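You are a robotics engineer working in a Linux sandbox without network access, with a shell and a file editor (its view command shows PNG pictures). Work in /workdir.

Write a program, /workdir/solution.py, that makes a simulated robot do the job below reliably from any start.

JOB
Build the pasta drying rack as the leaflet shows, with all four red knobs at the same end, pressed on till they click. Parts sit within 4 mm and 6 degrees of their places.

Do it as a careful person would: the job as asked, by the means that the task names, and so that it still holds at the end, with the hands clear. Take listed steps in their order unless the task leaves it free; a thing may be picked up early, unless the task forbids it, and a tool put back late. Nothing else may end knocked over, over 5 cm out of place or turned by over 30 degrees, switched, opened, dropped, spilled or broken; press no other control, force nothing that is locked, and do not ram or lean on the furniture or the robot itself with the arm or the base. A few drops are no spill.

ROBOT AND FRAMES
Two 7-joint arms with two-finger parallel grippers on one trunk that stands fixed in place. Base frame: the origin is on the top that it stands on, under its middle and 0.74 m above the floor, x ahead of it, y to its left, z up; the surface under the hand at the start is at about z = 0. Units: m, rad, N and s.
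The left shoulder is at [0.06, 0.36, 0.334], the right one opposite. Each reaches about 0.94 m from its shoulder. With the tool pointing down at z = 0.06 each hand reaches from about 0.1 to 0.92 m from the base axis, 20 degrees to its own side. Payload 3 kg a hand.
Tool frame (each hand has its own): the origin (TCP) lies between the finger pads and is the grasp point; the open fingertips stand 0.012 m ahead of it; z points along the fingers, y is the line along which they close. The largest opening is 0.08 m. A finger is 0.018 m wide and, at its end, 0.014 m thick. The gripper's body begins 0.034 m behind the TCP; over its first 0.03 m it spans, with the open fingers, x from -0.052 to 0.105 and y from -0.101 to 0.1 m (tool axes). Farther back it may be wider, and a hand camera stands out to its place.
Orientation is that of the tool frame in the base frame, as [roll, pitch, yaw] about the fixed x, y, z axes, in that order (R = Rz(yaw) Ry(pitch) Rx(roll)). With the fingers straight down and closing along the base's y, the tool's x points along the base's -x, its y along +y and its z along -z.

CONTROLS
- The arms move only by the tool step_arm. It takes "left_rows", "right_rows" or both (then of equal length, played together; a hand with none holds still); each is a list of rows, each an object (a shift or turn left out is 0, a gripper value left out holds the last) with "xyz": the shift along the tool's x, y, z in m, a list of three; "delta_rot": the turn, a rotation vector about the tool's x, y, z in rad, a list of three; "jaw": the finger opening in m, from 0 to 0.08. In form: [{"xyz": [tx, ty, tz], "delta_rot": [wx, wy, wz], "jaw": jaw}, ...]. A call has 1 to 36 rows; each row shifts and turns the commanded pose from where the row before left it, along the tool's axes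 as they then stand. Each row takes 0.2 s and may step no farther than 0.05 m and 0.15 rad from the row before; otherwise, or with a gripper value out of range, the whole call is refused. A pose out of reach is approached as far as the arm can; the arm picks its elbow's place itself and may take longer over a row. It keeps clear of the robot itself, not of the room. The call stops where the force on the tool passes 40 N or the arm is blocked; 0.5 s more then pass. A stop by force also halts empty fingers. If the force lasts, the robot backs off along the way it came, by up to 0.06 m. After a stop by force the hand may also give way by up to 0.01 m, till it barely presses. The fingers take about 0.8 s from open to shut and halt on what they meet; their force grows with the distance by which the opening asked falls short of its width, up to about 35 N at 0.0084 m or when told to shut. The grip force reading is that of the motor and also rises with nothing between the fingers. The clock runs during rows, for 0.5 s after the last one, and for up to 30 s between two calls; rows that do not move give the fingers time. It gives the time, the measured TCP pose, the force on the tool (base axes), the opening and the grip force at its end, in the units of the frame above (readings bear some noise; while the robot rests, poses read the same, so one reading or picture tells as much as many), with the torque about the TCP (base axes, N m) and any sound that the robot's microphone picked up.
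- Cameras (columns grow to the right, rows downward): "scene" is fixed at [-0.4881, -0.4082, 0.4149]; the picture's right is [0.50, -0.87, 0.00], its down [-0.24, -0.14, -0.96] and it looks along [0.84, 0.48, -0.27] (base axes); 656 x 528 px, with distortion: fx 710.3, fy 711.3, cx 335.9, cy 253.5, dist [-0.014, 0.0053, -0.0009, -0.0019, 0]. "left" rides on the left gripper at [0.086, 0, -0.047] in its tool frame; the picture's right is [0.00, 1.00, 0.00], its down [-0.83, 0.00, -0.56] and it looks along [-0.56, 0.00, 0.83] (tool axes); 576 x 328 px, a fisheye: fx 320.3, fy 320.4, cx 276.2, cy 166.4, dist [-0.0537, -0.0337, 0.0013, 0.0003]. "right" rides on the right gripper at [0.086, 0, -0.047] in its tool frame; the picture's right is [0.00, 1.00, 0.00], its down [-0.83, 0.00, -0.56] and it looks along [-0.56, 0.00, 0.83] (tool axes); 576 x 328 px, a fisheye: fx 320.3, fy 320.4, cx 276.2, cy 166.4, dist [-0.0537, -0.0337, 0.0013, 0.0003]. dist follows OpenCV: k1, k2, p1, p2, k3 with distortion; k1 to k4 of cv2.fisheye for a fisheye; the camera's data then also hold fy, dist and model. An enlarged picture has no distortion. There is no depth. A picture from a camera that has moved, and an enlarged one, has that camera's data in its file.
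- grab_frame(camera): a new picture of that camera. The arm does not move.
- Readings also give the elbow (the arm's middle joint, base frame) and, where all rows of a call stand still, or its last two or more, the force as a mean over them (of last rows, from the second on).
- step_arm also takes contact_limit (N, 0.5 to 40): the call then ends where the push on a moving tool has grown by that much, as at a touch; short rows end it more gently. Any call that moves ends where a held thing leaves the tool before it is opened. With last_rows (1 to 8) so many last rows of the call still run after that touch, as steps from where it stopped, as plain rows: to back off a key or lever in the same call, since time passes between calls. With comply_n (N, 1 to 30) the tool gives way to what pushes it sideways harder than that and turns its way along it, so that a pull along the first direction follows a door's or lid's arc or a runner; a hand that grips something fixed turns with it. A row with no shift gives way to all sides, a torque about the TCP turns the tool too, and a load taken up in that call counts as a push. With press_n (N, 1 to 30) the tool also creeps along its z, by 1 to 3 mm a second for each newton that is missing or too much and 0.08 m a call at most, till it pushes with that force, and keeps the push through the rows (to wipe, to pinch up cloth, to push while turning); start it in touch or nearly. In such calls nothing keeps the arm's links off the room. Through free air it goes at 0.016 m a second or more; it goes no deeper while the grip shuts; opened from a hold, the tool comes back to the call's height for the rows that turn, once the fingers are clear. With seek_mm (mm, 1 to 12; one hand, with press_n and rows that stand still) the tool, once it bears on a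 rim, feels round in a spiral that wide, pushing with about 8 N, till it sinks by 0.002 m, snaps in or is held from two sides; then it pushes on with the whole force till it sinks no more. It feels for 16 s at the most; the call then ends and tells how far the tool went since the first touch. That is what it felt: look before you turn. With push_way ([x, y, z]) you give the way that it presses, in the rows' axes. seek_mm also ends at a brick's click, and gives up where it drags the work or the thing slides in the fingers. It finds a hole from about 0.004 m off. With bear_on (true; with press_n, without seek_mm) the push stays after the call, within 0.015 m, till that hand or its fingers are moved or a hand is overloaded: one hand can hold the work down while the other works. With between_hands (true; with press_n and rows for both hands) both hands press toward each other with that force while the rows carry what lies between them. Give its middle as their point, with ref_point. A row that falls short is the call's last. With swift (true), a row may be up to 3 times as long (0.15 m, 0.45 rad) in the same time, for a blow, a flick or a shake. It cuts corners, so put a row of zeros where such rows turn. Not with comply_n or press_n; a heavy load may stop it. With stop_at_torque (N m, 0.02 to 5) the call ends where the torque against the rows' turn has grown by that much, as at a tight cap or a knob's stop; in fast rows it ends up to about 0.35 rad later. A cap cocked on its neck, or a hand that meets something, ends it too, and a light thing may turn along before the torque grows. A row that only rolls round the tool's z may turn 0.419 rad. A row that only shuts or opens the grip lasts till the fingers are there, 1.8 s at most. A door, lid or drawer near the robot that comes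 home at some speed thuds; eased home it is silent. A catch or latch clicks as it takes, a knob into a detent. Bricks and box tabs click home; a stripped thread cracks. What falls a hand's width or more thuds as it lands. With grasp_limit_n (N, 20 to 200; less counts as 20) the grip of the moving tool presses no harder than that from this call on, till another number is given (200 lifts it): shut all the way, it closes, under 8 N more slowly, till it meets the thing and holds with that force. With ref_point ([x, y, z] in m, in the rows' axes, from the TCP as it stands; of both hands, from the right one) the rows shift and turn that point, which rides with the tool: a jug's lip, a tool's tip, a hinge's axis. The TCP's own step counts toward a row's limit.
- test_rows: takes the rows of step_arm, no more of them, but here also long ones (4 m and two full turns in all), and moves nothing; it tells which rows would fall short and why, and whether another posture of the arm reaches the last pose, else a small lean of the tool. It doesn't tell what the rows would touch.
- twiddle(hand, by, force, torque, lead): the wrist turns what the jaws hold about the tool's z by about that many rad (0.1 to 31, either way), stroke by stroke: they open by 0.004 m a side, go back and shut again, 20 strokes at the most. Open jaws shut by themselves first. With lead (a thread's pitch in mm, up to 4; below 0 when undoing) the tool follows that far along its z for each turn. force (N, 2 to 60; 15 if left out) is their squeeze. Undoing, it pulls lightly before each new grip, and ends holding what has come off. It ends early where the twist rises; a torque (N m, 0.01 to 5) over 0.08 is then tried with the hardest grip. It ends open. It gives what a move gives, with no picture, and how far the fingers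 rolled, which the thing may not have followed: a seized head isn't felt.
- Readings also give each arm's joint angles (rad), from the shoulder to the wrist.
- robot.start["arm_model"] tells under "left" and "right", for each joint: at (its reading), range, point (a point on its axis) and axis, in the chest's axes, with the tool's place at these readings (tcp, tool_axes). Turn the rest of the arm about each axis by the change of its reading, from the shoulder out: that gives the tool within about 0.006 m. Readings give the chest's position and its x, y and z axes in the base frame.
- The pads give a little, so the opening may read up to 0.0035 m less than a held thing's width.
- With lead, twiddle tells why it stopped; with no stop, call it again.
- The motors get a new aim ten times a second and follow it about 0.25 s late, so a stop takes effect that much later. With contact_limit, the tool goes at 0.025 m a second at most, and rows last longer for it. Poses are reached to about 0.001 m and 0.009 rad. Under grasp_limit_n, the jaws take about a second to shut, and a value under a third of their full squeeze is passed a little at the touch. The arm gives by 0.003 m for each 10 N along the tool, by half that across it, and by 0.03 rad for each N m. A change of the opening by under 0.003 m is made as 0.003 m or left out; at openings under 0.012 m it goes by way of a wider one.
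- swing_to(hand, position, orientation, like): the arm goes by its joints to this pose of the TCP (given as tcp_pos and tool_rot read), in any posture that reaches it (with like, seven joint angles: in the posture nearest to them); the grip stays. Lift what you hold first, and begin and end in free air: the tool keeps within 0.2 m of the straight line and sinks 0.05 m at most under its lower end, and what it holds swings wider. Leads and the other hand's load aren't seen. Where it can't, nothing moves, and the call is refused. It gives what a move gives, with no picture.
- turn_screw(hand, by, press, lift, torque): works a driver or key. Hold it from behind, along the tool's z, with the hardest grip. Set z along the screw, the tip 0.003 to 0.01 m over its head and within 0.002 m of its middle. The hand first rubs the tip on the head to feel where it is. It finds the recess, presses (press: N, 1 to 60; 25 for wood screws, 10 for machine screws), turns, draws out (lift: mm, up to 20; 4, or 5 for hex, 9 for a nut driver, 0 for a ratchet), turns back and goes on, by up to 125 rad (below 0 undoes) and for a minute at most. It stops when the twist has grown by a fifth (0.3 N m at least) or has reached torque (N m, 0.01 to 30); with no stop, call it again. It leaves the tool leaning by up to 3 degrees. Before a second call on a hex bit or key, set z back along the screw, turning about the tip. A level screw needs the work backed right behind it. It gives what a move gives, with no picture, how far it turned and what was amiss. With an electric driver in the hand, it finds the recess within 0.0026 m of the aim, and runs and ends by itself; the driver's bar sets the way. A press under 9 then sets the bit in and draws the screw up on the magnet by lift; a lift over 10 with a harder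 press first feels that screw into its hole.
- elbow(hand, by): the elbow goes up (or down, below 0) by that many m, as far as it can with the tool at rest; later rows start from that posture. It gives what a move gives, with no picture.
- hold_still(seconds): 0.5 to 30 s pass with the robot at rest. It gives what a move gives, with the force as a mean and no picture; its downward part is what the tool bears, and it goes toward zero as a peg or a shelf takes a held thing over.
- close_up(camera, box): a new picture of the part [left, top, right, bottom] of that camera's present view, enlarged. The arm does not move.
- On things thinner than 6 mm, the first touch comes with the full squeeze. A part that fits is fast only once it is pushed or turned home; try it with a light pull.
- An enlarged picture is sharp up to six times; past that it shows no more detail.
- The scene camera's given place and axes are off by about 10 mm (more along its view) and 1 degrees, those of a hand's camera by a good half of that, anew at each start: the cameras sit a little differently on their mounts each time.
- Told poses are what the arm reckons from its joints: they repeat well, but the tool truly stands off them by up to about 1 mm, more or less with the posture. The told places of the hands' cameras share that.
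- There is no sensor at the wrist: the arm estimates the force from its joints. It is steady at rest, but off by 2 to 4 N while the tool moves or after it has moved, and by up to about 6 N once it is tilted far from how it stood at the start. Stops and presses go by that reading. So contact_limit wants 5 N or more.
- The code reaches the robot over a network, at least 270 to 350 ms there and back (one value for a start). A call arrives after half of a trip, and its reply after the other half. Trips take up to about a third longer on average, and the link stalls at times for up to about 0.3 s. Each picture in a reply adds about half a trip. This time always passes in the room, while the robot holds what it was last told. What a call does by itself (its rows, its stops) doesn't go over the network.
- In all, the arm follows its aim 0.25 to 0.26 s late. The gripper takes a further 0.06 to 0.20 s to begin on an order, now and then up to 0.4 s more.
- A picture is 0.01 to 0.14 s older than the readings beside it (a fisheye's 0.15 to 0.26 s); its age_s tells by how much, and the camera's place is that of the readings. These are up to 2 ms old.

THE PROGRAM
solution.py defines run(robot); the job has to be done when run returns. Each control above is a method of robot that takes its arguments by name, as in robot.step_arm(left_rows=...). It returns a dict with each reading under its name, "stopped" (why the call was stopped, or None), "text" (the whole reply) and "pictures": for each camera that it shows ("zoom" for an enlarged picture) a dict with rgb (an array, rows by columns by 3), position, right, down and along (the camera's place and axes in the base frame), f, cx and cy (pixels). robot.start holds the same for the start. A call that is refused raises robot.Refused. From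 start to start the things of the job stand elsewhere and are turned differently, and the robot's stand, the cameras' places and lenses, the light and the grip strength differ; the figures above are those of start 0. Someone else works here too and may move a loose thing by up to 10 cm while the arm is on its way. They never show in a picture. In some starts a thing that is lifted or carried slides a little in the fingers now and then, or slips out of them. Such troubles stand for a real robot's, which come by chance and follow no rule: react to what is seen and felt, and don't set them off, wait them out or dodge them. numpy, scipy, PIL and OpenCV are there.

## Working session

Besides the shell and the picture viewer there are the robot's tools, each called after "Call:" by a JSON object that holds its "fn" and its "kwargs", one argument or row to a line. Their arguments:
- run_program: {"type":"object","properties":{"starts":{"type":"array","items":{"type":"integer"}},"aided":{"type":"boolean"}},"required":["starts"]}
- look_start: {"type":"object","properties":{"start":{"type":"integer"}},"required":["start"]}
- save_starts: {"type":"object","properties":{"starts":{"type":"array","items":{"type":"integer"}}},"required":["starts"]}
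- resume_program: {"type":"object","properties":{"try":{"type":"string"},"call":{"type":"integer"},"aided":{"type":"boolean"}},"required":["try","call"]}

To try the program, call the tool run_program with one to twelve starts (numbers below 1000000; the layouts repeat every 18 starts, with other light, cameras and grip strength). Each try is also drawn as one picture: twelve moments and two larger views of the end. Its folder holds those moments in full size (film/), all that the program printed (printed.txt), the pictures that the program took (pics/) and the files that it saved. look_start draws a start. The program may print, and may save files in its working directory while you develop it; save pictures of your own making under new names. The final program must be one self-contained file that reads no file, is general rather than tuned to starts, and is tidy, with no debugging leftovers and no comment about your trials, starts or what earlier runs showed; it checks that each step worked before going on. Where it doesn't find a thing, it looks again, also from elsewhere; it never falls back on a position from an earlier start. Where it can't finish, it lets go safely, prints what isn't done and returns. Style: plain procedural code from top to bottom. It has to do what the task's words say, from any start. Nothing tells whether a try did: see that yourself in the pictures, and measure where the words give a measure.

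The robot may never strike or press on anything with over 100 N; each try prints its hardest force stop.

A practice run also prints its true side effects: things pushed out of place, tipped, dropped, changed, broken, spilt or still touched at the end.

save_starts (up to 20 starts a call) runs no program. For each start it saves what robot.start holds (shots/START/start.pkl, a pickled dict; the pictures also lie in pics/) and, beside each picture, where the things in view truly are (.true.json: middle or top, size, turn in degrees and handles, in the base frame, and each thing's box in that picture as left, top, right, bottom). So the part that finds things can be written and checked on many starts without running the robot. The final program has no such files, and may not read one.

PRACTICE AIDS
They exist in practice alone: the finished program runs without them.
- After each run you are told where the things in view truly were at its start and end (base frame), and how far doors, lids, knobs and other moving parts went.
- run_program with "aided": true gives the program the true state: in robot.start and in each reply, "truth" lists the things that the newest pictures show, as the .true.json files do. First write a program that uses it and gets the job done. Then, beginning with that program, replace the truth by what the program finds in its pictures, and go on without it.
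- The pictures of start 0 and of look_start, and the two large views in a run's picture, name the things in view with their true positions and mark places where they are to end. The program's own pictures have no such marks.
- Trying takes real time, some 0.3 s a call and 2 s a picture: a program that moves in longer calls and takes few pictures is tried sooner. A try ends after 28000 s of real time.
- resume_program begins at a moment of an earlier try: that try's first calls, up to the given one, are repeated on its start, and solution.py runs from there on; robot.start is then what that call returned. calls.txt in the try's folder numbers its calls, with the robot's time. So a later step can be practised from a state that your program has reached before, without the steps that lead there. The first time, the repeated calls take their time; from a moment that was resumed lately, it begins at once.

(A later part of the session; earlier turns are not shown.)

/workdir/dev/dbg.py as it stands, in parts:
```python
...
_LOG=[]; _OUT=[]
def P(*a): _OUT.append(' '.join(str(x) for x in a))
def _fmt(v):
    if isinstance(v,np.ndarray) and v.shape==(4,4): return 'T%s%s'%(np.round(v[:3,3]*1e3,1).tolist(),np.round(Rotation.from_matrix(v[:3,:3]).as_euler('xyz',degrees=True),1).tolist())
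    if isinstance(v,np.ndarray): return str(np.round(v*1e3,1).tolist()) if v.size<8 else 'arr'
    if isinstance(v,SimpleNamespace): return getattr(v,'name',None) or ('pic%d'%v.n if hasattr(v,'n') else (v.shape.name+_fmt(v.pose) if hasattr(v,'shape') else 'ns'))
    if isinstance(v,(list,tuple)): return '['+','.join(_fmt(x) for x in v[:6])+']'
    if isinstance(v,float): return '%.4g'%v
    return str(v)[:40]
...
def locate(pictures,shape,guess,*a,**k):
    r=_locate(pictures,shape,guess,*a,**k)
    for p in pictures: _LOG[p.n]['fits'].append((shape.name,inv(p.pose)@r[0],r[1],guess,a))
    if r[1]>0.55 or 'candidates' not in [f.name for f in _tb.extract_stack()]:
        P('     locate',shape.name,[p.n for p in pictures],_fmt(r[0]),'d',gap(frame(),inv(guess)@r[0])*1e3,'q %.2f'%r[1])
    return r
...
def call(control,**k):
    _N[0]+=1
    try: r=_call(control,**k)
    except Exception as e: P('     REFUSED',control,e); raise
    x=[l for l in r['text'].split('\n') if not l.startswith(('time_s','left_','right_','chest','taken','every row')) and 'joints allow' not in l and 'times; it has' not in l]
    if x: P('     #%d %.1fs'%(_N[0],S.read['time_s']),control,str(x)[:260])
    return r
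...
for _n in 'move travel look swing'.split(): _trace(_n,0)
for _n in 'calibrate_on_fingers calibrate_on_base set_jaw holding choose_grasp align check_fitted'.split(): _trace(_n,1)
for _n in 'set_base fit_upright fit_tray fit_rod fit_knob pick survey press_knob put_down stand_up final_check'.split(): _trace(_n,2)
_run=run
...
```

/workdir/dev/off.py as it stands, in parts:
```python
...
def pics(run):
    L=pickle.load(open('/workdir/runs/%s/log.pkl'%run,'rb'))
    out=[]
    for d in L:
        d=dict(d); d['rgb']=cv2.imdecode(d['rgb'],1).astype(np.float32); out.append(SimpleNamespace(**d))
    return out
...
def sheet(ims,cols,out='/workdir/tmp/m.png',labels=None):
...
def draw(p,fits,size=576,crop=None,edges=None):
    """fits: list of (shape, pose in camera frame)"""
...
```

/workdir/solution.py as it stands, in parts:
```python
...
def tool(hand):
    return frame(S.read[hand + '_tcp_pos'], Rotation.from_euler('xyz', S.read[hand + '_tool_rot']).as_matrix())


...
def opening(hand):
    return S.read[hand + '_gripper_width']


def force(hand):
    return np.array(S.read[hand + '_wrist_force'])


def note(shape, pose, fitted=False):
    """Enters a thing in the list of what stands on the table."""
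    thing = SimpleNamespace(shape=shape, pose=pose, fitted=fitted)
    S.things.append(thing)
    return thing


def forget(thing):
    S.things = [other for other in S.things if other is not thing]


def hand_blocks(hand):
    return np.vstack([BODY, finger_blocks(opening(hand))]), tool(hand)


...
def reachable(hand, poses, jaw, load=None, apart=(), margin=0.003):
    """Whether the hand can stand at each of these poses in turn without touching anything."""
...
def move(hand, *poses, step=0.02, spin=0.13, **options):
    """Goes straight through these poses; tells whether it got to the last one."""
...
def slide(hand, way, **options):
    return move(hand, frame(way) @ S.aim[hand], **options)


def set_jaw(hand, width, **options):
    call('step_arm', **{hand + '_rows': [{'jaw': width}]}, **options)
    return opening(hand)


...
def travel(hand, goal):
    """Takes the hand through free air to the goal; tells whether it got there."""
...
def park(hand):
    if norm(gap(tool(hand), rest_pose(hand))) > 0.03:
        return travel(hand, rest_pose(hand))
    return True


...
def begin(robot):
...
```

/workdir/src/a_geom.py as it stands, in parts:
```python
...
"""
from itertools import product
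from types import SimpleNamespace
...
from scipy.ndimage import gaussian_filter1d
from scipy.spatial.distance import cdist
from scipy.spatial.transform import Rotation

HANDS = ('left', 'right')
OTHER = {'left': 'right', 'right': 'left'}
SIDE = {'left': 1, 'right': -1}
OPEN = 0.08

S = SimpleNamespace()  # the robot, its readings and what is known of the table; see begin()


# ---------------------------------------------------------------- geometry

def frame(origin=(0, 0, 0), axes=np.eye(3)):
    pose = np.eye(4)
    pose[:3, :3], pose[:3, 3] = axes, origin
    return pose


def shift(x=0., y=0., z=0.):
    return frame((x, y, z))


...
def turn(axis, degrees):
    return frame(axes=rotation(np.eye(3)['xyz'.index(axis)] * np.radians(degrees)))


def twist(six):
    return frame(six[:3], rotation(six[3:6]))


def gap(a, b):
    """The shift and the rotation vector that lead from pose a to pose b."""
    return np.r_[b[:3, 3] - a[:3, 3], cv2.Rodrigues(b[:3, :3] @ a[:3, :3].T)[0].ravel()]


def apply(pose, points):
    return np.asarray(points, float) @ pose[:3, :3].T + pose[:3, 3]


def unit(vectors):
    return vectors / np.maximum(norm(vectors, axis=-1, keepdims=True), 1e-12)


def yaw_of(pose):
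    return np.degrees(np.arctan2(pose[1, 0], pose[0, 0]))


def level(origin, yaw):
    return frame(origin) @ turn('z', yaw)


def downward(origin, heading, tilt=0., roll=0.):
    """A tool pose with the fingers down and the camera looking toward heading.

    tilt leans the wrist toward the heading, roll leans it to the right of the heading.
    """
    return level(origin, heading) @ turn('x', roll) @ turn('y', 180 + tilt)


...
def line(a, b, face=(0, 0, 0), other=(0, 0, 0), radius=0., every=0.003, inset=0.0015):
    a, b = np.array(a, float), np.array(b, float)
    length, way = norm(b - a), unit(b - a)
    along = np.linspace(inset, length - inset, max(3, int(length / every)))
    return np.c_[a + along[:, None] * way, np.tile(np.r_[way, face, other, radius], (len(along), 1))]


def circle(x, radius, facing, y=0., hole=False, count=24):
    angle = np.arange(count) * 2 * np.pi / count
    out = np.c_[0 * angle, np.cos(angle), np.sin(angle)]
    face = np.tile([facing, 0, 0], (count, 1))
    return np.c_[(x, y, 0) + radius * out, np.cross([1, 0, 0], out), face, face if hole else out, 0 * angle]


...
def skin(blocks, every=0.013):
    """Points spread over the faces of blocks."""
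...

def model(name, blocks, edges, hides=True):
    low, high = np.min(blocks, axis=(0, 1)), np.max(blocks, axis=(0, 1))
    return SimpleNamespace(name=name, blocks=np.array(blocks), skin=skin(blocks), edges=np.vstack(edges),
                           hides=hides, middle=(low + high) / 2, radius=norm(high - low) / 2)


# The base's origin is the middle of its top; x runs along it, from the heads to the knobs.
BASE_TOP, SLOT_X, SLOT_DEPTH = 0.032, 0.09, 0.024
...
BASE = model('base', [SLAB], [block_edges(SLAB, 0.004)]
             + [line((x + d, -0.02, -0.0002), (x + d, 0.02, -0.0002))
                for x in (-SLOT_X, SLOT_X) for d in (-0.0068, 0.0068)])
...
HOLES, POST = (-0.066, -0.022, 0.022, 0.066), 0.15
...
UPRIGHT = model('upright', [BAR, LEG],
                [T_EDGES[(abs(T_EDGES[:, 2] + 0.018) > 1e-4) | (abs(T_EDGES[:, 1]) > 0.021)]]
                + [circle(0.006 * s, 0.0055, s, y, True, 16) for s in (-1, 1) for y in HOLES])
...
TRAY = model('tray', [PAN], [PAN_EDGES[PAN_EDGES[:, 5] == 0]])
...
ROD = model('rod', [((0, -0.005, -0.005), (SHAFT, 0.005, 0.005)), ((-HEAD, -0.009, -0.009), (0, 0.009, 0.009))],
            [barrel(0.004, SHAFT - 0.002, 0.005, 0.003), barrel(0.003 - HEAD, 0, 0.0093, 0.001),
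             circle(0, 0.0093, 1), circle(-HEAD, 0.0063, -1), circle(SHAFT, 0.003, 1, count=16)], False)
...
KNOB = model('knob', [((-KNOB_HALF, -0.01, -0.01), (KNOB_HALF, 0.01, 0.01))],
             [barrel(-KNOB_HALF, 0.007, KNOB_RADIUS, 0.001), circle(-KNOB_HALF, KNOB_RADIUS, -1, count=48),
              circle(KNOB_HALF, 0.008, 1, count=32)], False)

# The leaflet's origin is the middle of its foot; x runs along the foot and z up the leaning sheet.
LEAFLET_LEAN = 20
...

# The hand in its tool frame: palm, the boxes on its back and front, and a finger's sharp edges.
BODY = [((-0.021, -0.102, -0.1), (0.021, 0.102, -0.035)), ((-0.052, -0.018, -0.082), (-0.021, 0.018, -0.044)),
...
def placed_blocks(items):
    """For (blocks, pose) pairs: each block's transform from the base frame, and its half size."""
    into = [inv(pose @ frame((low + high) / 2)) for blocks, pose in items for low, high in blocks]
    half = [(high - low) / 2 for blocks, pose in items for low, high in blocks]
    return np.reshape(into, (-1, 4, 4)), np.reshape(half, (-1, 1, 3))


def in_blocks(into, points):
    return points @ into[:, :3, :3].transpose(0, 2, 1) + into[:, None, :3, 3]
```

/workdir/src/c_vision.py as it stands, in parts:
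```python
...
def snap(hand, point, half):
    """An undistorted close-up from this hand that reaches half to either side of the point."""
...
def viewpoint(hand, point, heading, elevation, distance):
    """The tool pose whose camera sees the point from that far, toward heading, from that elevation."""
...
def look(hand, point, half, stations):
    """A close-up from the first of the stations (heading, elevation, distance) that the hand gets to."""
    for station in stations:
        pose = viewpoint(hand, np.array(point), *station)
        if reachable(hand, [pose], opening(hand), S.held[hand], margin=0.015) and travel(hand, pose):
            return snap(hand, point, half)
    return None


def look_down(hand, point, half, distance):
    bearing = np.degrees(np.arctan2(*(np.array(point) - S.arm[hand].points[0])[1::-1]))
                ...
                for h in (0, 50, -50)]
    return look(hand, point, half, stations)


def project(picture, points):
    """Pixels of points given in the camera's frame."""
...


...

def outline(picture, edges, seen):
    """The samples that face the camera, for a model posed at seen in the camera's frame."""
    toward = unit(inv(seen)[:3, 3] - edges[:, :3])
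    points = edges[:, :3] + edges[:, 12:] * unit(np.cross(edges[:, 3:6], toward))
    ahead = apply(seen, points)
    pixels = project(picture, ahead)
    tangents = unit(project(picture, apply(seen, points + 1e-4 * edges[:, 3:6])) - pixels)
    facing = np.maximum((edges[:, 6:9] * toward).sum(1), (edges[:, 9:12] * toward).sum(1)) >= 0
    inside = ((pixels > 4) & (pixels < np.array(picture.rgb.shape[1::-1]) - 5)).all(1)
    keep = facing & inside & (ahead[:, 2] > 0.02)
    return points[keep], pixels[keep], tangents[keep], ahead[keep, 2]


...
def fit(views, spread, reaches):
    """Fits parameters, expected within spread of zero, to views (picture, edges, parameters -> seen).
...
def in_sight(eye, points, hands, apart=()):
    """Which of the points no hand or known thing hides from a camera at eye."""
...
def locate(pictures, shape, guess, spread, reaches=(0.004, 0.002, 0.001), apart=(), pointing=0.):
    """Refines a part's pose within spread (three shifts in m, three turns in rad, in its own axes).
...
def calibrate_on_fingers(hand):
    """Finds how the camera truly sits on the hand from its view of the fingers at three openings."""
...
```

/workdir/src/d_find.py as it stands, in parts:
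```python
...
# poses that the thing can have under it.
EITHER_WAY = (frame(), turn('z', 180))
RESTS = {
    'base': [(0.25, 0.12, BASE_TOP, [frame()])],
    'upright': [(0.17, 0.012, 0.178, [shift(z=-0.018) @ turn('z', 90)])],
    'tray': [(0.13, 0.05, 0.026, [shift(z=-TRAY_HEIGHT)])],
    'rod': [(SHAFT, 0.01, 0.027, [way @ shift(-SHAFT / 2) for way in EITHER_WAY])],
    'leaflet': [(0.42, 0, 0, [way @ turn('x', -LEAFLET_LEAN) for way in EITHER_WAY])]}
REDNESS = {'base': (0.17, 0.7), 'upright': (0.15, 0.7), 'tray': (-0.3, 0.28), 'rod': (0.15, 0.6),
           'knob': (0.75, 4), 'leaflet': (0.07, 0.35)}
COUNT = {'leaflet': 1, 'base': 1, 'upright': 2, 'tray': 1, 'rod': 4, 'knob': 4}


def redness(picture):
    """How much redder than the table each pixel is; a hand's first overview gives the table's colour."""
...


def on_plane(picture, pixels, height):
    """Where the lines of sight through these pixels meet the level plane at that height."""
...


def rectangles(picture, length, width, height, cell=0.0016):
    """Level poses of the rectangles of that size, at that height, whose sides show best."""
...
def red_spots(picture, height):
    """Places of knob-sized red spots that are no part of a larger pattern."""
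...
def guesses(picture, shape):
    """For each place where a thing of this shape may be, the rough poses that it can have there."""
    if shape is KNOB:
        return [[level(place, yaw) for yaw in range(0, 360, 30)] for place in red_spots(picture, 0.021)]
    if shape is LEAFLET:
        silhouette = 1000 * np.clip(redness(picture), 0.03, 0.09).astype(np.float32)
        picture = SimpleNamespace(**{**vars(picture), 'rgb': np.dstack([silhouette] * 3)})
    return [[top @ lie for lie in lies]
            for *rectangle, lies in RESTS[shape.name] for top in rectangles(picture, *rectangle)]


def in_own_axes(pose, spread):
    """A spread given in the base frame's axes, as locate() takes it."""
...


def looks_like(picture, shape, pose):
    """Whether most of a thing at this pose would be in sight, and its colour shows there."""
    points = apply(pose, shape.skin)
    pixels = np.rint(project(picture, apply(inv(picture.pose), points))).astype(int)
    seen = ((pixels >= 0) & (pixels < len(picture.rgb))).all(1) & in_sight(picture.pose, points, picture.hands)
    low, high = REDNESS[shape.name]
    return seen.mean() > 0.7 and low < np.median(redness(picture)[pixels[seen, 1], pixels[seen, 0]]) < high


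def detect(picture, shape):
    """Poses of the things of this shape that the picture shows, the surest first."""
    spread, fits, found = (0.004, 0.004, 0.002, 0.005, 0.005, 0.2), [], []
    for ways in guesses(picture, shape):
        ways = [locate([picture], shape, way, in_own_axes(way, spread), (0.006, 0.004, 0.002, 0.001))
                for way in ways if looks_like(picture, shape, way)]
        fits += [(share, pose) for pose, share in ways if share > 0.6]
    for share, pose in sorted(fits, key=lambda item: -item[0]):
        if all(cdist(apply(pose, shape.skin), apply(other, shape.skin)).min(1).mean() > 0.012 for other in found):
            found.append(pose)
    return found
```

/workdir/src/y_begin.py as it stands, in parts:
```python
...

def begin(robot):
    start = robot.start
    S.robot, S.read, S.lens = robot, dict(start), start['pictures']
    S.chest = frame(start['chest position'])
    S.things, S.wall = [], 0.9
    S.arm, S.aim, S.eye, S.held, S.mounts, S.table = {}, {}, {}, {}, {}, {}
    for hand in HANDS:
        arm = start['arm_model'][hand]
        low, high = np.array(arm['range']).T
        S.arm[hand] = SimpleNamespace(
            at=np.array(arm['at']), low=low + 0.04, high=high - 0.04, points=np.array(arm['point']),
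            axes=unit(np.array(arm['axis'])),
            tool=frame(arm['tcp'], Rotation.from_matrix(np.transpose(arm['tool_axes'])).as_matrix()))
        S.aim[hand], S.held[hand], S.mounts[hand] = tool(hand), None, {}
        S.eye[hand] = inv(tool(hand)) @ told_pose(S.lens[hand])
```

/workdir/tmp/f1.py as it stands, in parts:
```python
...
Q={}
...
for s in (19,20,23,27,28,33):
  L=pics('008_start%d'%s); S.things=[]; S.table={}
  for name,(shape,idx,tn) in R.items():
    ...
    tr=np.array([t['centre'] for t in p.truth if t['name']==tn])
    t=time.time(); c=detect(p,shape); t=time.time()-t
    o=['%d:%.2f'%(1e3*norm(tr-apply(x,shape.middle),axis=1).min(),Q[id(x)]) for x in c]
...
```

```bash
cd /workdir && python3 - <<'EOF'
p='src/a_geom.py'; s=open(p).read()
old=s[s.index("# The leaflet's origin"):s.index("# The hand in its tool frame")]
new='''# The leaflet's origin is the middle of its foot; x runs along the foot and the sheet leans toward y.
LEAFLET = model('leaflet', [((-0.21, 0.015 * i, 0), (0.21, 0.195, 0.0265 * (i + 1))) for i in range(10)],
                [line((-0.21, 0, 0), (0.21, 0, 0))] + [line((x, 0, 0), (x, 0.15, 0.265), every=0.01)
                                                       for x in (-0.21, 0.21)], False, 0.06)

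'''
s=s.replace(old,new)
old=s[s.index("def model("):s.index("# The base's origin")]
new='''def model(name, blocks, edges, hides=True, every=0.013):
    blocks = np.array(blocks)
    low, high = blocks.min((0, 1)), blocks.max((0, 1))
    return SimpleNamespace(name=name, blocks=blocks, edges=np.vstack(edges), hides=hides, skin=skin(blocks, every),
                           core=skin(0.6 * blocks + 0.4 * blocks.mean(1, keepdims=True), every / 2),
                           middle=(low + high) / 2, radius=norm(high - low) / 2)


'''
s=s.replace(old,new)
s=s.replace("from scipy.spatial.distance import cdist\n","").replace("from itertools import product","from itertools import combinations, product")
s=s.replace('''see begin()

''','''see begin()


class Setback(Exception):
    """A step did not go as it should."""


def require(condition, trouble):
    if not condition:
        raise Setback(trouble)

''')
open(p,'w').write(s)

p='src/d_find.py'; s=open(p).read()
s=s.replace("[way @ turn('x', -LEAFLET_LEAN) for way in EITHER_WAY]","EITHER_WAY")
s=s[:s.index("def looks_like(")]+'''def looks_like(picture, shape, pose):
    """Whether most of a thing at this pose would be in sight, and its colour shows there."""
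    points = apply(pose, shape.core)
    pixels = np.rint(project(picture, apply(inv(picture.pose), points))).astype(int)
    seen = ((pixels >= 0) & (pixels < len(picture.rgb))).all(1) & in_sight(picture.pose, points, picture.hands)
    low, high = REDNESS[shape.name]
    return seen.mean() > 0.5 and low < np.median(redness(picture)[pixels[seen, 1], pixels[seen, 0]]) < high


def vacant(shape, pose):
    """Whether there is room on the table for a thing at this pose."""
    into, half = placed_blocks([(thing.shape.blocks, thing.pose) for thing in S.things])
    taken = (abs(in_blocks(into, apply(pose, shape.core))) < half + 0.002).all(2).any(0)
    return taken.mean() < 0.2 and 0.05 < pose[0, 3] < S.wall


def detect(pictures, shape):
    """Notes and gives the things of this shape that the pictures show and that aren't known yet."""
    spread, fits = (0.004, 0.004, 0.002, 0.005, 0.005, 0.2), []
    for picture in pictures:
        fits += [locate([picture], shape, guess, in_own_axes(guess, spread), (0.006, 0.004, 0.002, 0.001))
                 for guess in guesses(picture, shape) if vacant(shape, guess) and looks_like(picture, shape, guess)]
    return [note(shape, pose) for pose, share in sorted(fits, key=lambda item: -item[1])
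            if share > 0.6 and vacant(shape, pose)]


def loose(shape):
    return [thing for thing in S.things if thing.shape is shape and not thing.fitted]


def overviews(dx=0., dy=0.):
    """Pictures of the table's left part, its right part and its middle."""
    pictures = []
    for hand, x, y in OVERVIEWS:
        park(OTHER[hand])
        pictures.append(look_down(hand, (x + dx, y + dy, 0), 0.39, 0.55))
    return pictures


def survey(*shapes):
    """Finds the loose things of these shapes afresh; looks from other places too while some are missing."""
    stale = sum(map(loose, shapes), [])
    for offset in ((0, 0), (0.06, 0.09), (0.03, -0.12)):
        pictures = overviews(*offset)
        for thing in stale:
            forget(thing)
        for shape in shapes:
            detect(pictures, shape)
        if all(sum(thing.shape is shape for thing in S.things) >= COUNT[shape.name] for shape in shapes):
            return


def examine(hand, thing):
    """Looks closely at a loose thing from two sides; gives it as it stands now, or None if it is gone."""
    shape, middle = thing.shape, apply(thing.pose, thing.shape.middle)
    half, distance = shape.radius + 0.03, shape.radius + 0.2
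    above = look_down(hand, middle, half, distance)
    forget(thing)
    found = detect([above], shape)
    if not found:
        return None
    thing = min(found, key=lambda other: norm(apply(other.pose, shape.middle) - middle))
    across = (yaw_of(thing.pose) + 90 * (shape is not ROD)) % 180 - 90
    stations = [(across + side + h, e, distance + d) for e in (55, 70) for h in (0, 25, -25, 50, -50)
                for d in (0, 0.1) for side in (0, 180)]
    aslant = look(hand, apply(thing.pose, shape.middle), half, stations)
    spread = in_own_axes(thing.pose, (0.003, 0.003, 0.005, 0.02, 0.02, 0.1))
    spread[3] *= shape not in (ROD, KNOB)
    thing.pose, share = locate([above, aslant], shape, thing.pose, spread, (0.008, 0.004, 0.002, 0.001),
                               [thing], 0.002)
    return thing if share > 0.5 else forget(thing)

'''
s=s.replace('''    """For each place where a thing of this shape may be, the rough poses that it can have there."""''','''    """Rough poses at which the picture may show a thing of this shape."""''')
s=s.replace("[[level(place, yaw) for yaw in range(0, 360, 30)] for place in red_spots(picture, 0.021)]","[level(place, yaw) for place in red_spots(picture, 0.021) for yaw in range(0, 360, 30)]")
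s=s.replace('''    return [[top @ lie for lie in lies]
            for *rectangle, lies in RESTS[shape.name] for top in rectangles(picture, *rectangle)]''','''    return [top @ lie for *rectangle, lies in RESTS[shape.name] for top in rectangles(picture, *rectangle)
            for lie in lies]''')
s=s.replace("'rod': 4, 'knob': 4}\n","'rod': 4, 'knob': 4}\nOVERVIEWS = (('left', 0.38, 0.36), ('right', 0.36, -0.2), ('right', 0.28, 0.09))\n")
s=s.replace("spread[3] *= shape not in (ROD, KNOB)","spread[3] *= shape.name not in ('rod', 'knob')")
open(p,'w').write(s)

p='src/c_vision.py'; s=open(p).read()
s=s.replace('''            return snap(hand, point, half)
    return None
''','''            return snap(hand, point, half)
    raise Setback(f'the {hand} hand found no place to look from')
''')
s+='''
def calibrate_on_base(hand):
    """Finds the camera's tilt, which the fingers show poorly, from three views of the base."""
    middle, mount = S.base.pose[:3, 3], S.eye[hand]
    pictures = [look(hand, middle, 0.15, [(heading * h, elevation, d) for d in (0.28, 0.36, 0.44) for h in (1, 0.6)])
                for heading, elevation in ((-80 * SIDE[hand], 55), (0, 90), (80 * SIDE[hand], 80))]
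    views = [(p, BASE.edges[in_sight(p.pose, apply(S.base.pose, BASE.edges[:, :3]), p.hands)],
              lambda values, p=p: inv(p.tool @ twist(values) @ mount) @ S.base.pose @ twist(values[6:]))
             for p in pictures]
    spread = (0.0002, 0.0002, 0.0002, 0.002, 0.008, 0.002, 0.004, 0.004, 0.001, 0.001, 0.001, 0.03)
    values, share = fit(views, spread, (0.006, 0.004, 0.002, 0.001))
    require(share > 0.6, 'the base is not where it was put')
    S.eye[hand], S.base.pose = twist(values) @ mount, S.base.pose @ twist(values[6:])
    return values[:6], values[6:], share

'''
open(p,'w').write(s)
EOF
cat > src/e_base.py <<'EOF'

# ---------------------------------------------------------------- step 1: the base

RIB_WIDTH, RIB_GRIP = 0.064, 0.0133


def clutter(picture, base):
    """Points (x, y) on the outlines of all that stands round the base."""
    covered = cv2.morphologyEx((redness(picture) > 0.17).astype(np.uint8), cv2.MORPH_OPEN, np.ones((5, 5)))
    own = project(picture, apply(inv(picture.pose) @ base.pose, BASE.skin * (1.05, 1.1, 1)))
    cv2.fillConvexPoly(covered, cv2.convexHull(own.astype(np.int32)), 0)
    points = [on_plane(picture, np.argwhere(covered > cv2.erode(covered, None))[::3, ::-1], 0.01)]
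    points += [apply(thing.pose, thing.shape.edges[::3, :3]) for thing in S.things if thing is not base]
    points += [circle(0, 0.085, 1, count=60)[:, [1, 2, 0]] + S.arm[hand].points[0] * (1, 1, 0) for hand in HANDS]
    points = np.vstack(points + [circle(0, 0.05, 1)[:, [1, 2, 0]]])
    return points[points[:, 2] < 0.06, :2]


def crowding(obstacles, places):
    """For the base at each of the places (x, y, yaw): near 0 if it stands well clear, over 1 if it touches."""
    local = (obstacles @ (1, 1j) - (places[:, :2] @ (1, 1j))[:, None]) * np.exp(-1j * np.radians(places[:, 2:]))
    return np.exp(-np.maximum(abs(local.real) - 0.125, abs(local.imag) - 0.06).min(1) / 0.005)


def base_ways(obstacles, pose):
    """Ways, the best first, on which the base can slide and turn to lie crosswise between the hands."""
    wish = (min([0.37] + [leaflet.pose[0, 3] - 0.095 for leaflet in loose(LEAFLET)]), 0.06)
    goals = np.array(list(product(np.arange(0.29, 0.42, 0.005), np.arange(-0.05, 0.25, 0.005), [-90])))
    goal = goals[np.argmin(crowding(obstacles, goals) + abs(goals[:, :2] - wish) @ (1, 0.05))]
    start, ways = np.r_[pose[:2, 3], yaw_of(pose) % 180 - 180], []
    for x, y, yaw in product(np.arange(0.16, 0.42, 0.02), np.arange(-0.04, 0.24, 0.02), (-90, 90, -270)):
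        stops = np.array([start, (x, y, start[2]), (x, y, yaw), (*goal[:2], yaw)])
        ways.append(np.vstack([np.linspace(a, b, 2 + int(norm((b - a) * (100, 100, 0.25))))
                               for a, b in zip(stops, stops[1:])]))
    return sorted(ways, key=lambda way: crowding(obstacles, way).sum() + 0.003 * len(way))


def set_base():
    """Slides the base, pinched by its ribs, to where the rods can run from the left hand to the right."""
    hand = 'right'
    S.base = next_loose(hand, BASE)
    picture = look_down(hand, (*OVERVIEWS[-1][1:], 0), 0.39, 0.55)
    for way, heading in product(base_ways(clutter(picture, S.base), S.base.pose)[:30], (180, 0)):
        poses = [downward((x, y, BASE_TOP + RIB_GRIP), yaw + heading) for x, y, yaw in way]
        if reachable(hand, poses[::3], OPEN, apart=[S.base], margin=0.01):
            break
    else:
        raise Setback('there is no room to turn the base')
    grasp = inv(S.base.pose) @ poses[0]
    close_on(hand, S.base, grasp, RIB_WIDTH, OPEN)
    grasp = inv(S.base.pose) @ tool(hand)
    arrived = move(hand, *poses[1:], step=0.012, spin=0.08) and opening(hand) > RIB_WIDTH - 0.004
    S.base.pose = tool(hand) @ inv(grasp)
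    S.base.pose = level((*S.base.pose[:2, 3], BASE_TOP), yaw_of(S.base.pose) % 180 - 180)
    let_go(hand, OPEN, (0, 0, 0.06))
    require(arrived, 'the base did not follow the hand')
    for hand in ('right', 'left'):
        park(OTHER[hand])
        calibrate_on_base(hand)
    S.base.fitted = True

EOF
cat > src/da_handle.py <<'EOF'

# ---------------------------------------------------------------- handling parts

HOVER = 0.05


def next_loose(hand, shape):
    """The nearest loose part of this shape, looked at closely."""
    park(OTHER[hand])
    for _ in range(COUNT[shape.name] + 3):
        if not loose(shape):
            survey(shape)
        require(loose(shape), f'no {shape.name} is to be seen')
        thing = examine(hand, min(loose(shape), key=lambda other: other.pose[:2, 3] @ ORDER[shape.name]))
        if thing:
            return thing
    raise Setback(f'no {shape.name} is where it seemed to be')


ORDER = {'base': (0, 0), 'upright': (0, -1), 'tray': (0, 0), 'rod': (1, 0), 'knob': (-1, -0.7)}


def close_on(hand, thing, grasp, width, jaw):
    """Goes over a thing, makes sure that it is still there, goes down and shuts the fingers on it."""
    set_jaw(hand, jaw)
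    require(travel(hand, shift(z=HOVER) @ thing.pose @ grasp), f'the way to the {thing.shape.name} is blocked')
    picture = snap(hand, (thing.pose @ grasp)[:3, 3], min(0.11, thing.shape.radius + 0.02))
    spread = in_own_axes(thing.pose, (0.002, 0.002, 0.0005, 0.003, 0.003, 0.02))
    pose, share = locate([picture], thing.shape, thing.pose, spread, apart=[thing])
    require(share > 0.45, f'the {thing.shape.name} has been moved')
    thing.pose = pose
    arrived = (move(hand, shift(z=0.025) @ pose @ grasp)
               and move(hand, pose @ grasp, step=0.004, contact_limit=10))
    require(arrived, f'the fingers met something over the {thing.shape.name}')
    require(abs(set_jaw(hand, 0) - width) < 0.004, f'the fingers missed the {thing.shape.name}')


def let_go(hand, jaw, away):
    set_jaw(hand, jaw)
    S.held[hand] = None
    slide(hand, away, step=0.012)


def held_pose(hand):
    return tool(hand) @ S.held[hand].pose


def check_grip(hand):
    require(opening(hand) > S.held[hand].width - 0.004, f'the {S.held[hand].shape.name} slipped out of the fingers')


def choose_grasp(hand, thing, grasps, turns, stops):
    """The first of the grasps (pose on the part, width, jaw) with which the hand can take the part and
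    bring it to the stops, and the first of the part's symmetric turns that allows it."""
    for grasp, width, jaw in grasps:
        at = thing.pose @ grasp
        if reachable(hand, [at, shift(z=HOVER) @ at], jaw, apart=[thing], margin=0.001):
            for spin in turns:
                if reachable(hand, [stop @ inv(spin) @ grasp for stop in stops], jaw, margin=0.001):
                    return grasp, width, jaw, spin
    return None


def pick(hand, thing, choice):
    require(choice, f'the {thing.shape.name} lies where it cannot be taken')
    grasp, width, jaw, spin = choice
    close_on(hand, thing, grasp, width, jaw)
    in_hand = inv(tool(hand)) @ thing.pose
    centred = shift(y=-(in_hand @ grasp)[1, 3]) @ in_hand @ spin
    S.held[hand] = SimpleNamespace(shape=thing.shape, pose=centred, width=width, jaw=jaw)
    forget(thing)
    lifted = slide(hand, (0, 0, HOVER), step=0.008)
    check_grip(hand)
    require(lifted, f'the {thing.shape.name} is stuck')


def carry(hand, place):
    arrived = travel(hand, place @ inv(S.held[hand].pose))
    check_grip(hand)
    require(arrived, f'the {S.held[hand].shape.name} could not be carried over')


def stereo(hand, spots, half, axis):
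    """Two close-ups, from this hand's side and from well apart about the axis, that show all the spots."""
    middle, stations = np.mean(spots, axis=0), []
    for turned, elevation in product(range(-60, 61, 15), (25, 40, 55, 70)):
        for distance in (0.25, 0.32, 0.4):
            station = (turned - 90 * SIDE[hand], elevation, distance)
            pose = viewpoint(hand, middle, *station)
            eye = pose @ S.eye[hand]
            if (in_sight(eye, np.array(spots), [hand_blocks(OTHER[hand])]).all()
                    and reachable(hand, [pose], opening(hand), margin=0.02)):
                stations.append((station, unit(middle - eye[:3, 3]) / distance ** 0.5))
                break
    require(len(stations) > 1, f'the {hand} hand found no place to watch from')
    pair = max(combinations(stations, 2), key=lambda two: abs(np.cross(two[0][1], two[1][1]) @ axis))
    pair = sorted(pair, key=lambda one: norm(gap(tool(hand), viewpoint(hand, middle, *one[0]))))
    return [look(hand, middle, half, [station]) for station, _ in pair]


def refit(pictures, thing, spread, pointing=0.):
    pose, share = locate(pictures, thing.shape, thing.pose, spread, (0.006, 0.004, 0.002, 0.001), [thing], pointing)
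    require(share > 0.5, f'the {thing.shape.name} is not where it was')
    thing.pose = pose


def refit_held(pictures, hand):
    """Finds how the part sits in the fingers now; it may have slid and turned between them."""
    check_grip(hand)
    held, fits = S.held[hand], []
    spread = in_own_axes(held.pose, (0.003, 0.0015, 0.003, 0.01, 0.05, 0.01))
    for angle in sorted(range(-21, 22, 3), key=abs):
        fits.append(locate(pictures, held.shape, tool(hand) @ turn('y', angle) @ held.pose, spread,
                           (0.006, 0.004, 0.002, 0.001)))
        if fits[-1][1] > 0.7:
            break
    pose, share = max(fits, key=lambda item: item[1])
    require(share > 0.45, f'the {held.shape.name} is not to be made out in the fingers')
    held.pose = inv(tool(hand)) @ pose


def steer(hand, places, point):
    """Takes the held part through the places in short moves, each of which brings its point back on course."""
    arrived = move(hand, places[0] @ inv(S.held[hand].pose), step=0.005, spin=0.05)
    for place in places[1:]:
        arrived = arrived and slide(hand, apply(place, point) - apply(held_pose(hand), point),
                                    step=0.003, contact_limit=10)
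    check_grip(hand)
    return arrived

EOF
cat > src/f_upright.py <<'EOF'

# ---------------------------------------------------------------- step 2: the uprights

FOOT = (0, 0, -POST)
LEVEL_SPREAD = (0.003, 0.003, 0.001, 0.002, 0.002, 0.02)


def upright_place(x, rise=0.):
    return S.base.pose @ shift(x, 0, POST - SLOT_DEPTH + rise)


def fit_upright(x):
    hand = 'right'
    if not S.held[hand]:
        thing = next_loose(hand, UPRIGHT)
        ahead = -90 * np.sign(thing.pose[1, 0])
        grasps = [(downward((0, 0, 0.004), ahead, tilt), 0.012, 0.034) for tilt in (0, 10, 20, 30)]
        pick(hand, thing, choose_grasp(hand, thing, grasps, EITHER_WAY, [upright_place(x, 0.05), upright_place(x)]))
    carry(hand, upright_place(x, SLOT_DEPTH + 0.025))
    pictures = stereo('left', [apply(S.base.pose, (x, 0, z)) for z in (0.003, 0.08)], 0.13, (0, 0, 1))
    refit(pictures, S.base, LEVEL_SPREAD, 0.002)
    refit_held(pictures, hand)
    steer(hand, [upright_place(x, SLOT_DEPTH + rise) for rise in (0.014, 0.009, 0.005, 0.002)], FOOT)
    slide(hand, (0, 0, -SLOT_DEPTH - 0.01), step=0.002, contact_limit=10)
    P('foot', _fmt(apply(inv(S.base.pose) @ held_pose(hand), FOOT)), force(hand))
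    call('step_arm', right_rows=[{}] * 8, press_n=25, push_way=(-tool(hand)[2, :3]).tolist())
    P('foot', _fmt(apply(inv(S.base.pose) @ held_pose(hand), FOOT)), force(hand))
    upright = note(UPRIGHT, held_pose(hand), True)
    let_go(hand, 0.034, (0, 0, HOVER))
    pictures = stereo('left', [apply(upright.pose, (-0.01, 0, z)) for z in (0, -0.12)], 0.13, (0, 0, 1))
    refit(pictures, S.base, LEVEL_SPREAD, 0.002)
    refit(pictures, upright, (0.004, 0.004, 0.004, 0.03, 0.03, 0.03))
    P('upright in base', _fmt(inv(S.base.pose) @ upright.pose))
    S.uprights.append(upright)

EOF
cat > dev/x5.py <<'EOF'

def run(robot):
    begin(robot); S.uprights=[]
    for hand in HANDS: slide(hand,(0,0,max(0,0.4-tool(hand)[2,3])),step=0.04)
    for hand in HANDS: park(hand)
    for hand,x,y in OVERVIEWS[:2]:
        redness(look_down(hand,(x,y,0),0.39,0.55))
        calibrate_on_fingers(hand)
    survey(LEAFLET,BASE,UPRIGHT,TRAY,ROD,KNOB)
    for t in S.things: P('   ',_fmt(t))
    S.wall=min([0.7]+[t.pose[0,3]+0.2 for t in loose(LEAFLET)])
    set_base()
    for x in (-SLOT_X,SLOT_X): fit_upright(x)
EOF
python3 - <<'EOF'
p='/workdir/dev/dbg.py'; s=open(p).read()
s=s.replace("'every row'))","'every row','head pan'))").replace("if r[1]>0.55 or 'candidates' not in [f.name for f in _tb.extract_stack()]:","if 'detect' not in [f.name for f in _tb.extract_stack()]:")
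s=s.replace("    for p in pictures: _LOG[p.n]['fits'].append((shape.name,inv(p.pose)@r[0],r[1],guess,a))\n    if 'detect' not in [f.name for f in _tb.extract_stack()]:\n","    if 'detect' not in [f.name for f in _tb.extract_stack()]:\n        for p in pictures: _LOG[p.n]['fits'].append((shape.name,inv(p.pose)@r[0],r[1],guess,a))\n")
s=s.replace("set_jaw holding","holding").replace("pick survey","examine survey")
open(p,'w').write(s)
EOF
cat > build.sh <<'EOF'
#!/bin/bash
# usage: build.sh [dev/xN.py ...]  (always appends the debug wrapper)
cd /workdir && cat src/*.py "$@" dev/dbg.py > solution.py && python3 -m py_compile solution.py && wc -l solution.py
EOF
chmod +x build.sh; mv src/da_handle.py src/e_handle.py; mv src/f_upright.py src/g_upright.py; mv src/e_base.py src/f_base.py; ./build.sh dev/x5.py
sed -i 's/c=detect(p,shape)/c=[t.pose for t in detect([L[4],L[9],L[10]],shape)]/; /for x in c\[:COUNT/d; s/S.table={}/S.table={}; S.wall=.64/' tmp/f1.py; python3 tmp/f1.py
```

```text
1109 solution.py
leaflet 19 4.5s 1:0.99 190:0.80
leaflet 20 4.1s 4:0.92 273:0.82 191:0.78
leaflet 23 4.6s 1011:0.99 2:0.95
leaflet 27 4.8s 3:0.87 191:0.74
leaflet 28 4.3s 2:0.97 192:0.77
leaflet 33 4.9s 2:0.99 195:0.79 491:0.61
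base 19 4.2s 3:0.99 272:0.61
base 20 4.1s 4:0.99
base 23 4.5s 2:1.00 356:0.60
base 27 4.5s 4:1.00
base 28 4.4s 3:0.88
base 33 4.0s 
upright 19 2.3s 1:0.83 1:0.76 293:0.72 329:0.62
upright 20 2.7s 2:0.90 2:0.79 402:0.72
upright 23 2.7s 2:0.83 1:0.77 658:0.72 323:0.72 331:0.69 326:0.62
upright 27 2.8s 1:0.99 0:0.80 178:0.71 19:0.66 326:0.65
upright 28 2.6s 1:0.95 329:0.83 1:0.79
upright 33 2.5s 0:0.91 0:0.86
tray 19 3.3s 0:0.99
tray 20 4.0s 2:0.99
tray 23 3.8s 1:0.92
tray 27 4.2s 1:0.99
tray 28 3.6s 1:0.95
tray 33 4.2s 1:0.99
rod 19 3.5s 1:0.80 1:0.73
rod 20 4.4s 0:0.87
rod 23 4.2s 1:0.83 796:0.79
rod 27 4.3s 1:0.78
rod 28 4.0s 1:0.75 0:0.75
rod 33 4.4s 0:0.81 576:0.71
knob 19 0.1s 
knob 20 1.5s 272:0.92 2:0.91 2:0.85 3:0.85 3:0.84
knob 23 1.5s 2:0.89 1:0.88 1:0.87 1:0.86
knob 27 1.4s 1:0.93 1:0.87 1:0.87 1:0.82
knob 28 1.4s 0:0.85 0:0.81 0:0.80 0:0.77
knob 33 1.0s 0:0.92 0:0.86
```

```bash
cd /workdir && python3 - <<'EOF'
p='src/a_geom.py'; s=open(p).read()
old=s[s.index("                [line((-0.21, 0, 0), (0.21, 0, 0))]"):s.index("# The hand in its tool frame")]
s=s.replace(old,'''                [line((x, 0, 0), end, every=0.006) for x in (-0.21, 0.21) for end in ((0, 0, 0), (x, 0.15, 0.265))],
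                False, 0.06)

''')
open(p,'w').write(s)
EOF
cat > tmp/f5.py <<'EOF'
import sys,time; sys.path.insert(0,'/workdir/dev')
from off import *
ims=[]
for s,i in ((23,4),(23,9),(23,10),(28,4),(28,10),(27,9)):
  L=pics('008_start%d'%s); S.things=[]; S.table={}; S.wall=.64
  p=L[i]; f=detect([p],UPRIGHT); S.things=[]
  ims.append(draw(p,[(UPRIGHT,inv(p.pose)@t.pose) for t in f],size=480))
sheet(ims,3)
EOF
python3 tmp/f5.py
```

```text
(no output)
```

View /workdir/tmp/m.png

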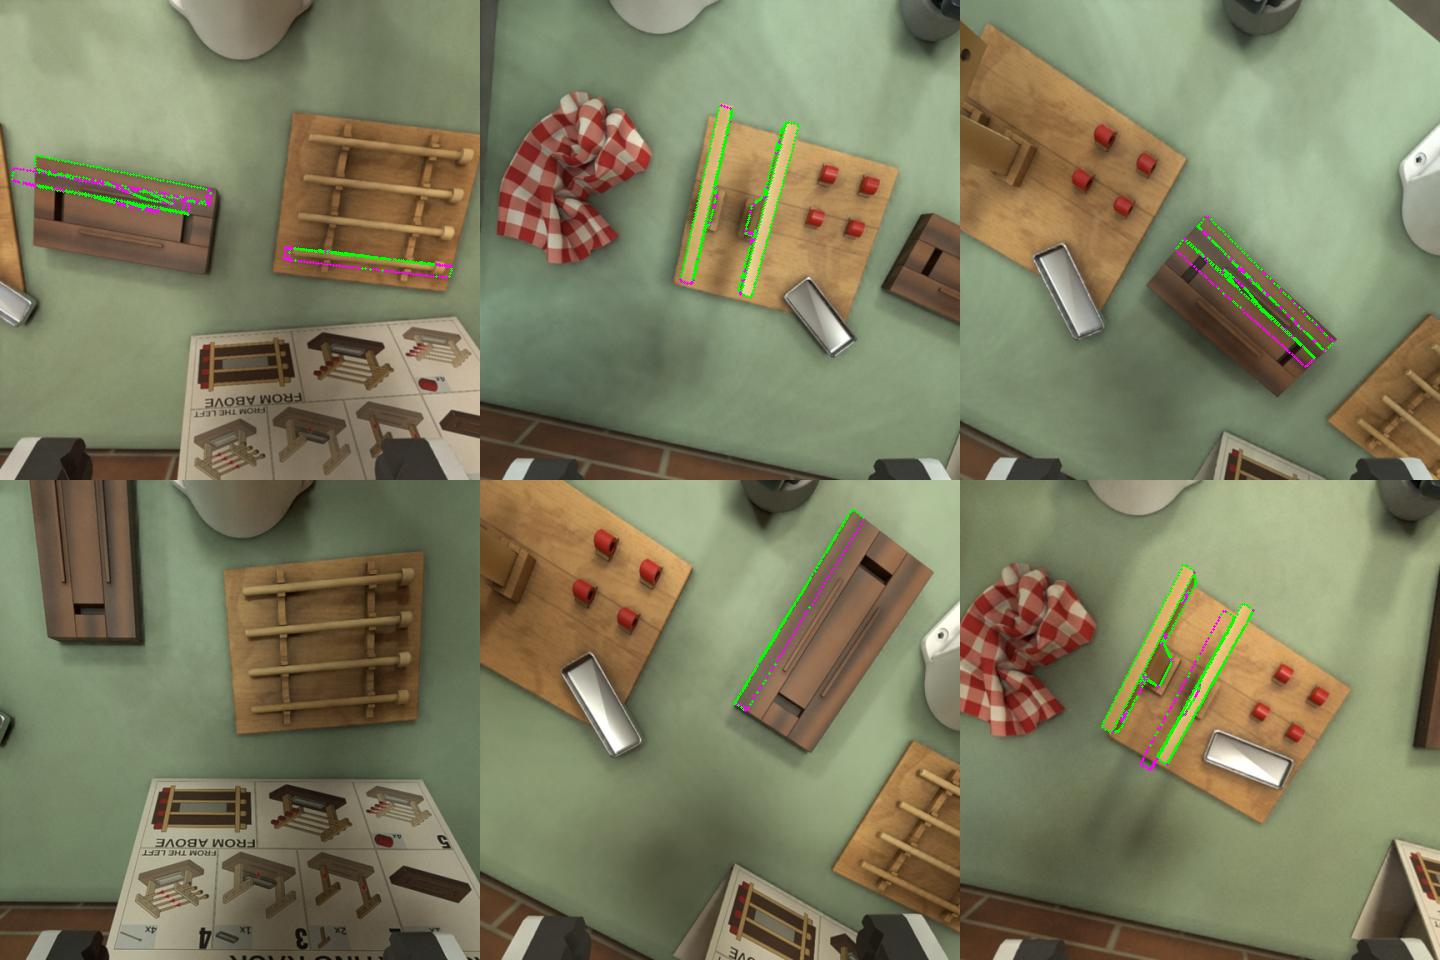

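```bash
cd /workdir && python3 - <<'EOF'
p='src/d_find.py'; s=open(p).read()
old=s[s.index("def looks_like("):s.index("def loose(")]
new='''def evidence(picture, shape, guess):
    """The pose and share of a fit from a rough guess; the share is 0 for a wrong colour, NaN if out of sight."""
    points = apply(guess, shape.core)
    pixels = np.rint(project(picture, apply(inv(picture.pose), points))).astype(int)
    seen = ((pixels >= 0) & (pixels < len(picture.rgb))).all(1) & in_sight(picture.pose, points, picture.hands)
    if seen.mean() < 0.7:
        return guess, np.nan
    low, high = REDNESS[shape.name]
    if not low < np.median(redness(picture)[pixels[seen, 1], pixels[seen, 0]]) < high:
        return guess, 0.
    spread = in_own_axes(guess, (0.004, 0.004, 0.002, 0.005, 0.005, 0.2))
    return locate([picture], shape, guess, spread, WIDE)


def vacant(shape, pose):
    """Whether there is room on the table for a thing at this pose."""
    into, half = placed_blocks([(thing.shape.blocks, thing.pose) for thing in S.things])
    depth = (half - abs(in_blocks(into, apply(pose, shape.core)))).min(2).max(0, initial=-1)
    return np.mean(depth > -0.002) < 0.2 and depth.max() < 0.007 and 0.05 < pose[0, 3] < S.wall


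def detect(pictures, shape):
    """Notes and gives the missing things of this shape that the pictures agree on best."""
    fits = []
    for picture in pictures:
        for guess in guesses(picture, shape):
            pose, share = evidence(picture, shape, guess) if vacant(shape, guess) else (guess, 0)
            if share > 0.55:
                others = [evidence(other, shape, pose)[1] for other in pictures if other is not picture]
                fits.append((np.nansum(np.r_[share, others] - 0.55), pose))
    return [note(shape, pose) for score, pose in sorted(fits, key=lambda item: -item[0])
            if score > 0 and missing(shape) and vacant(shape, pose)]


def missing(shape):
    return sum(thing.shape is shape for thing in S.things) < COUNT[shape.name]


'''
s=s.replace(old,new)
s=s.replace("if all(sum(thing.shape is shape for thing in S.things) >= COUNT[shape.name] for shape in shapes):","if not any(map(missing, shapes)):")
s=s.replace("OVERVIEWS = (('left', 0.38, 0.36), ('right', 0.36, -0.2), ('right', 0.28, 0.09))","OVERVIEWS = {'left': ((0.38, 0.42), (0.36, 0.22)), 'right': ((0.36, -0.27), (0.31, -0.03))}")
old=s[s.index("def overviews("):s.index("def survey(")]
s=s.replace(old,'''def overviews(dx, dy):
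    pictures = []
    for hand in HANDS:
        park(OTHER[hand])
        pictures += [look_down(hand, (x + dx, y + dy, 0), 0.39, 0.55) for x, y in OVERVIEWS[hand]]
    return pictures


''')
open(p,'w').write(s)
p='src/c_vision.py'; s=open(p).read()
s=s.replace("def outline(","WIDE = (0.006, 0.004, 0.002, 0.001)  # how far edges are sought in each round of a fit from a rough guess\n\n\ndef outline(").replace("fit(views, spread, (0.006, 0.004, 0.002, 0.001))","fit(views, spread, WIDE)")
open(p,'w').write(s)
p='src/e_handle.py'; s=open(p).read()
s=s.replace("spread,\n                           (0.006, 0.004, 0.002, 0.001)","spread, WIDE").replace("(0.006, 0.004, 0.002, 0.001)","WIDE")
open(p,'w').write(s)
p='src/f_base.py'; s=open(p).read()
s=s.replace("(*OVERVIEWS[-1][1:], 0)","(0.3, 0.09, 0)")
open(p,'w').write(s)
p='dev/x5.py'; s=open(p).read()
s=s.replace("for hand,x,y in OVERVIEWS[:2]:","for hand in HANDS:").replace("(x,y,0),0.39","(*OVERVIEWS[hand][0],0),0.39")
open(p,'w').write(s)
EOF
sed -i 's/S.things, S.wall = \[\], 0.9/S.things, S.wall = [], 0.7/' src/y_begin.py
sed -i 's/S.wall=.64/S.wall=.7/' tmp/f1.py; python3 tmp/f1.py; ./build.sh dev/x5.py
```

```text
leaflet 19 5.0s 1:0.99
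leaflet 20 4.6s 3:0.82
leaflet 23 4.4s 1005:1.00
leaflet 27 4.7s 3:0.99
leaflet 28 5.0s 2:0.97
leaflet 33 4.6s 2:0.99
base 19 4.6s 2:0.97
base 20 4.8s 4:0.99
base 23 4.7s 2:0.90
base 27 4.8s 4:1.00
base 28 4.9s 3:0.88
base 33 4.7s 3:0.98
upright 19 2.7s 1:0.83 1:0.76
upright 20 2.9s 2:0.90 2:0.79
upright 23 2.7s 2:0.83 323:0.72
upright 27 3.1s 1:0.99 0:0.80
upright 28 3.2s 1:0.95 329:0.83
upright 33 2.9s 0:0.91 0:0.86
tray 19 4.0s 0:0.99
tray 20 3.9s 2:0.99
tray 23 4.1s 0:0.86
tray 27 4.3s 1:0.99
tray 28 4.2s 1:0.95
tray 33 3.9s 1:0.99
rod 19 4.7s 1:0.68 1:0.73 37:0.79 272:0.78
rod 20 5.0s 0:0.87 2:0.85 2:0.77 3:0.80
rod 23 4.5s 1:0.83 1:0.81 796:0.79 0:0.71
rod 27 5.2s 0:0.75 1:0.77 0:0.74 13:0.64
rod 28 5.1s 0:0.86 13:0.73 1:0.75 0:0.75
rod 33 5.2s 0:0.89 0:0.86 0:0.81 1:0.86
knob 19 2.2s 1:0.82 0:0.86 0:0.78 1:0.77
knob 20 1.6s 2:0.91 3:0.85 2:0.85 3:0.84
knob 23 2.1s 1:0.83 1:0.80 1:0.82 1:0.80
knob 27 2.4s 1:0.83 0:0.85 1:0.79 1:0.82
knob 28 1.8s 0:0.85 0:0.81 0:0.76 0:0.77
knob 33 2.6s 0:0.90 0:0.92 0:0.91 0:0.81
1122 solution.py
```

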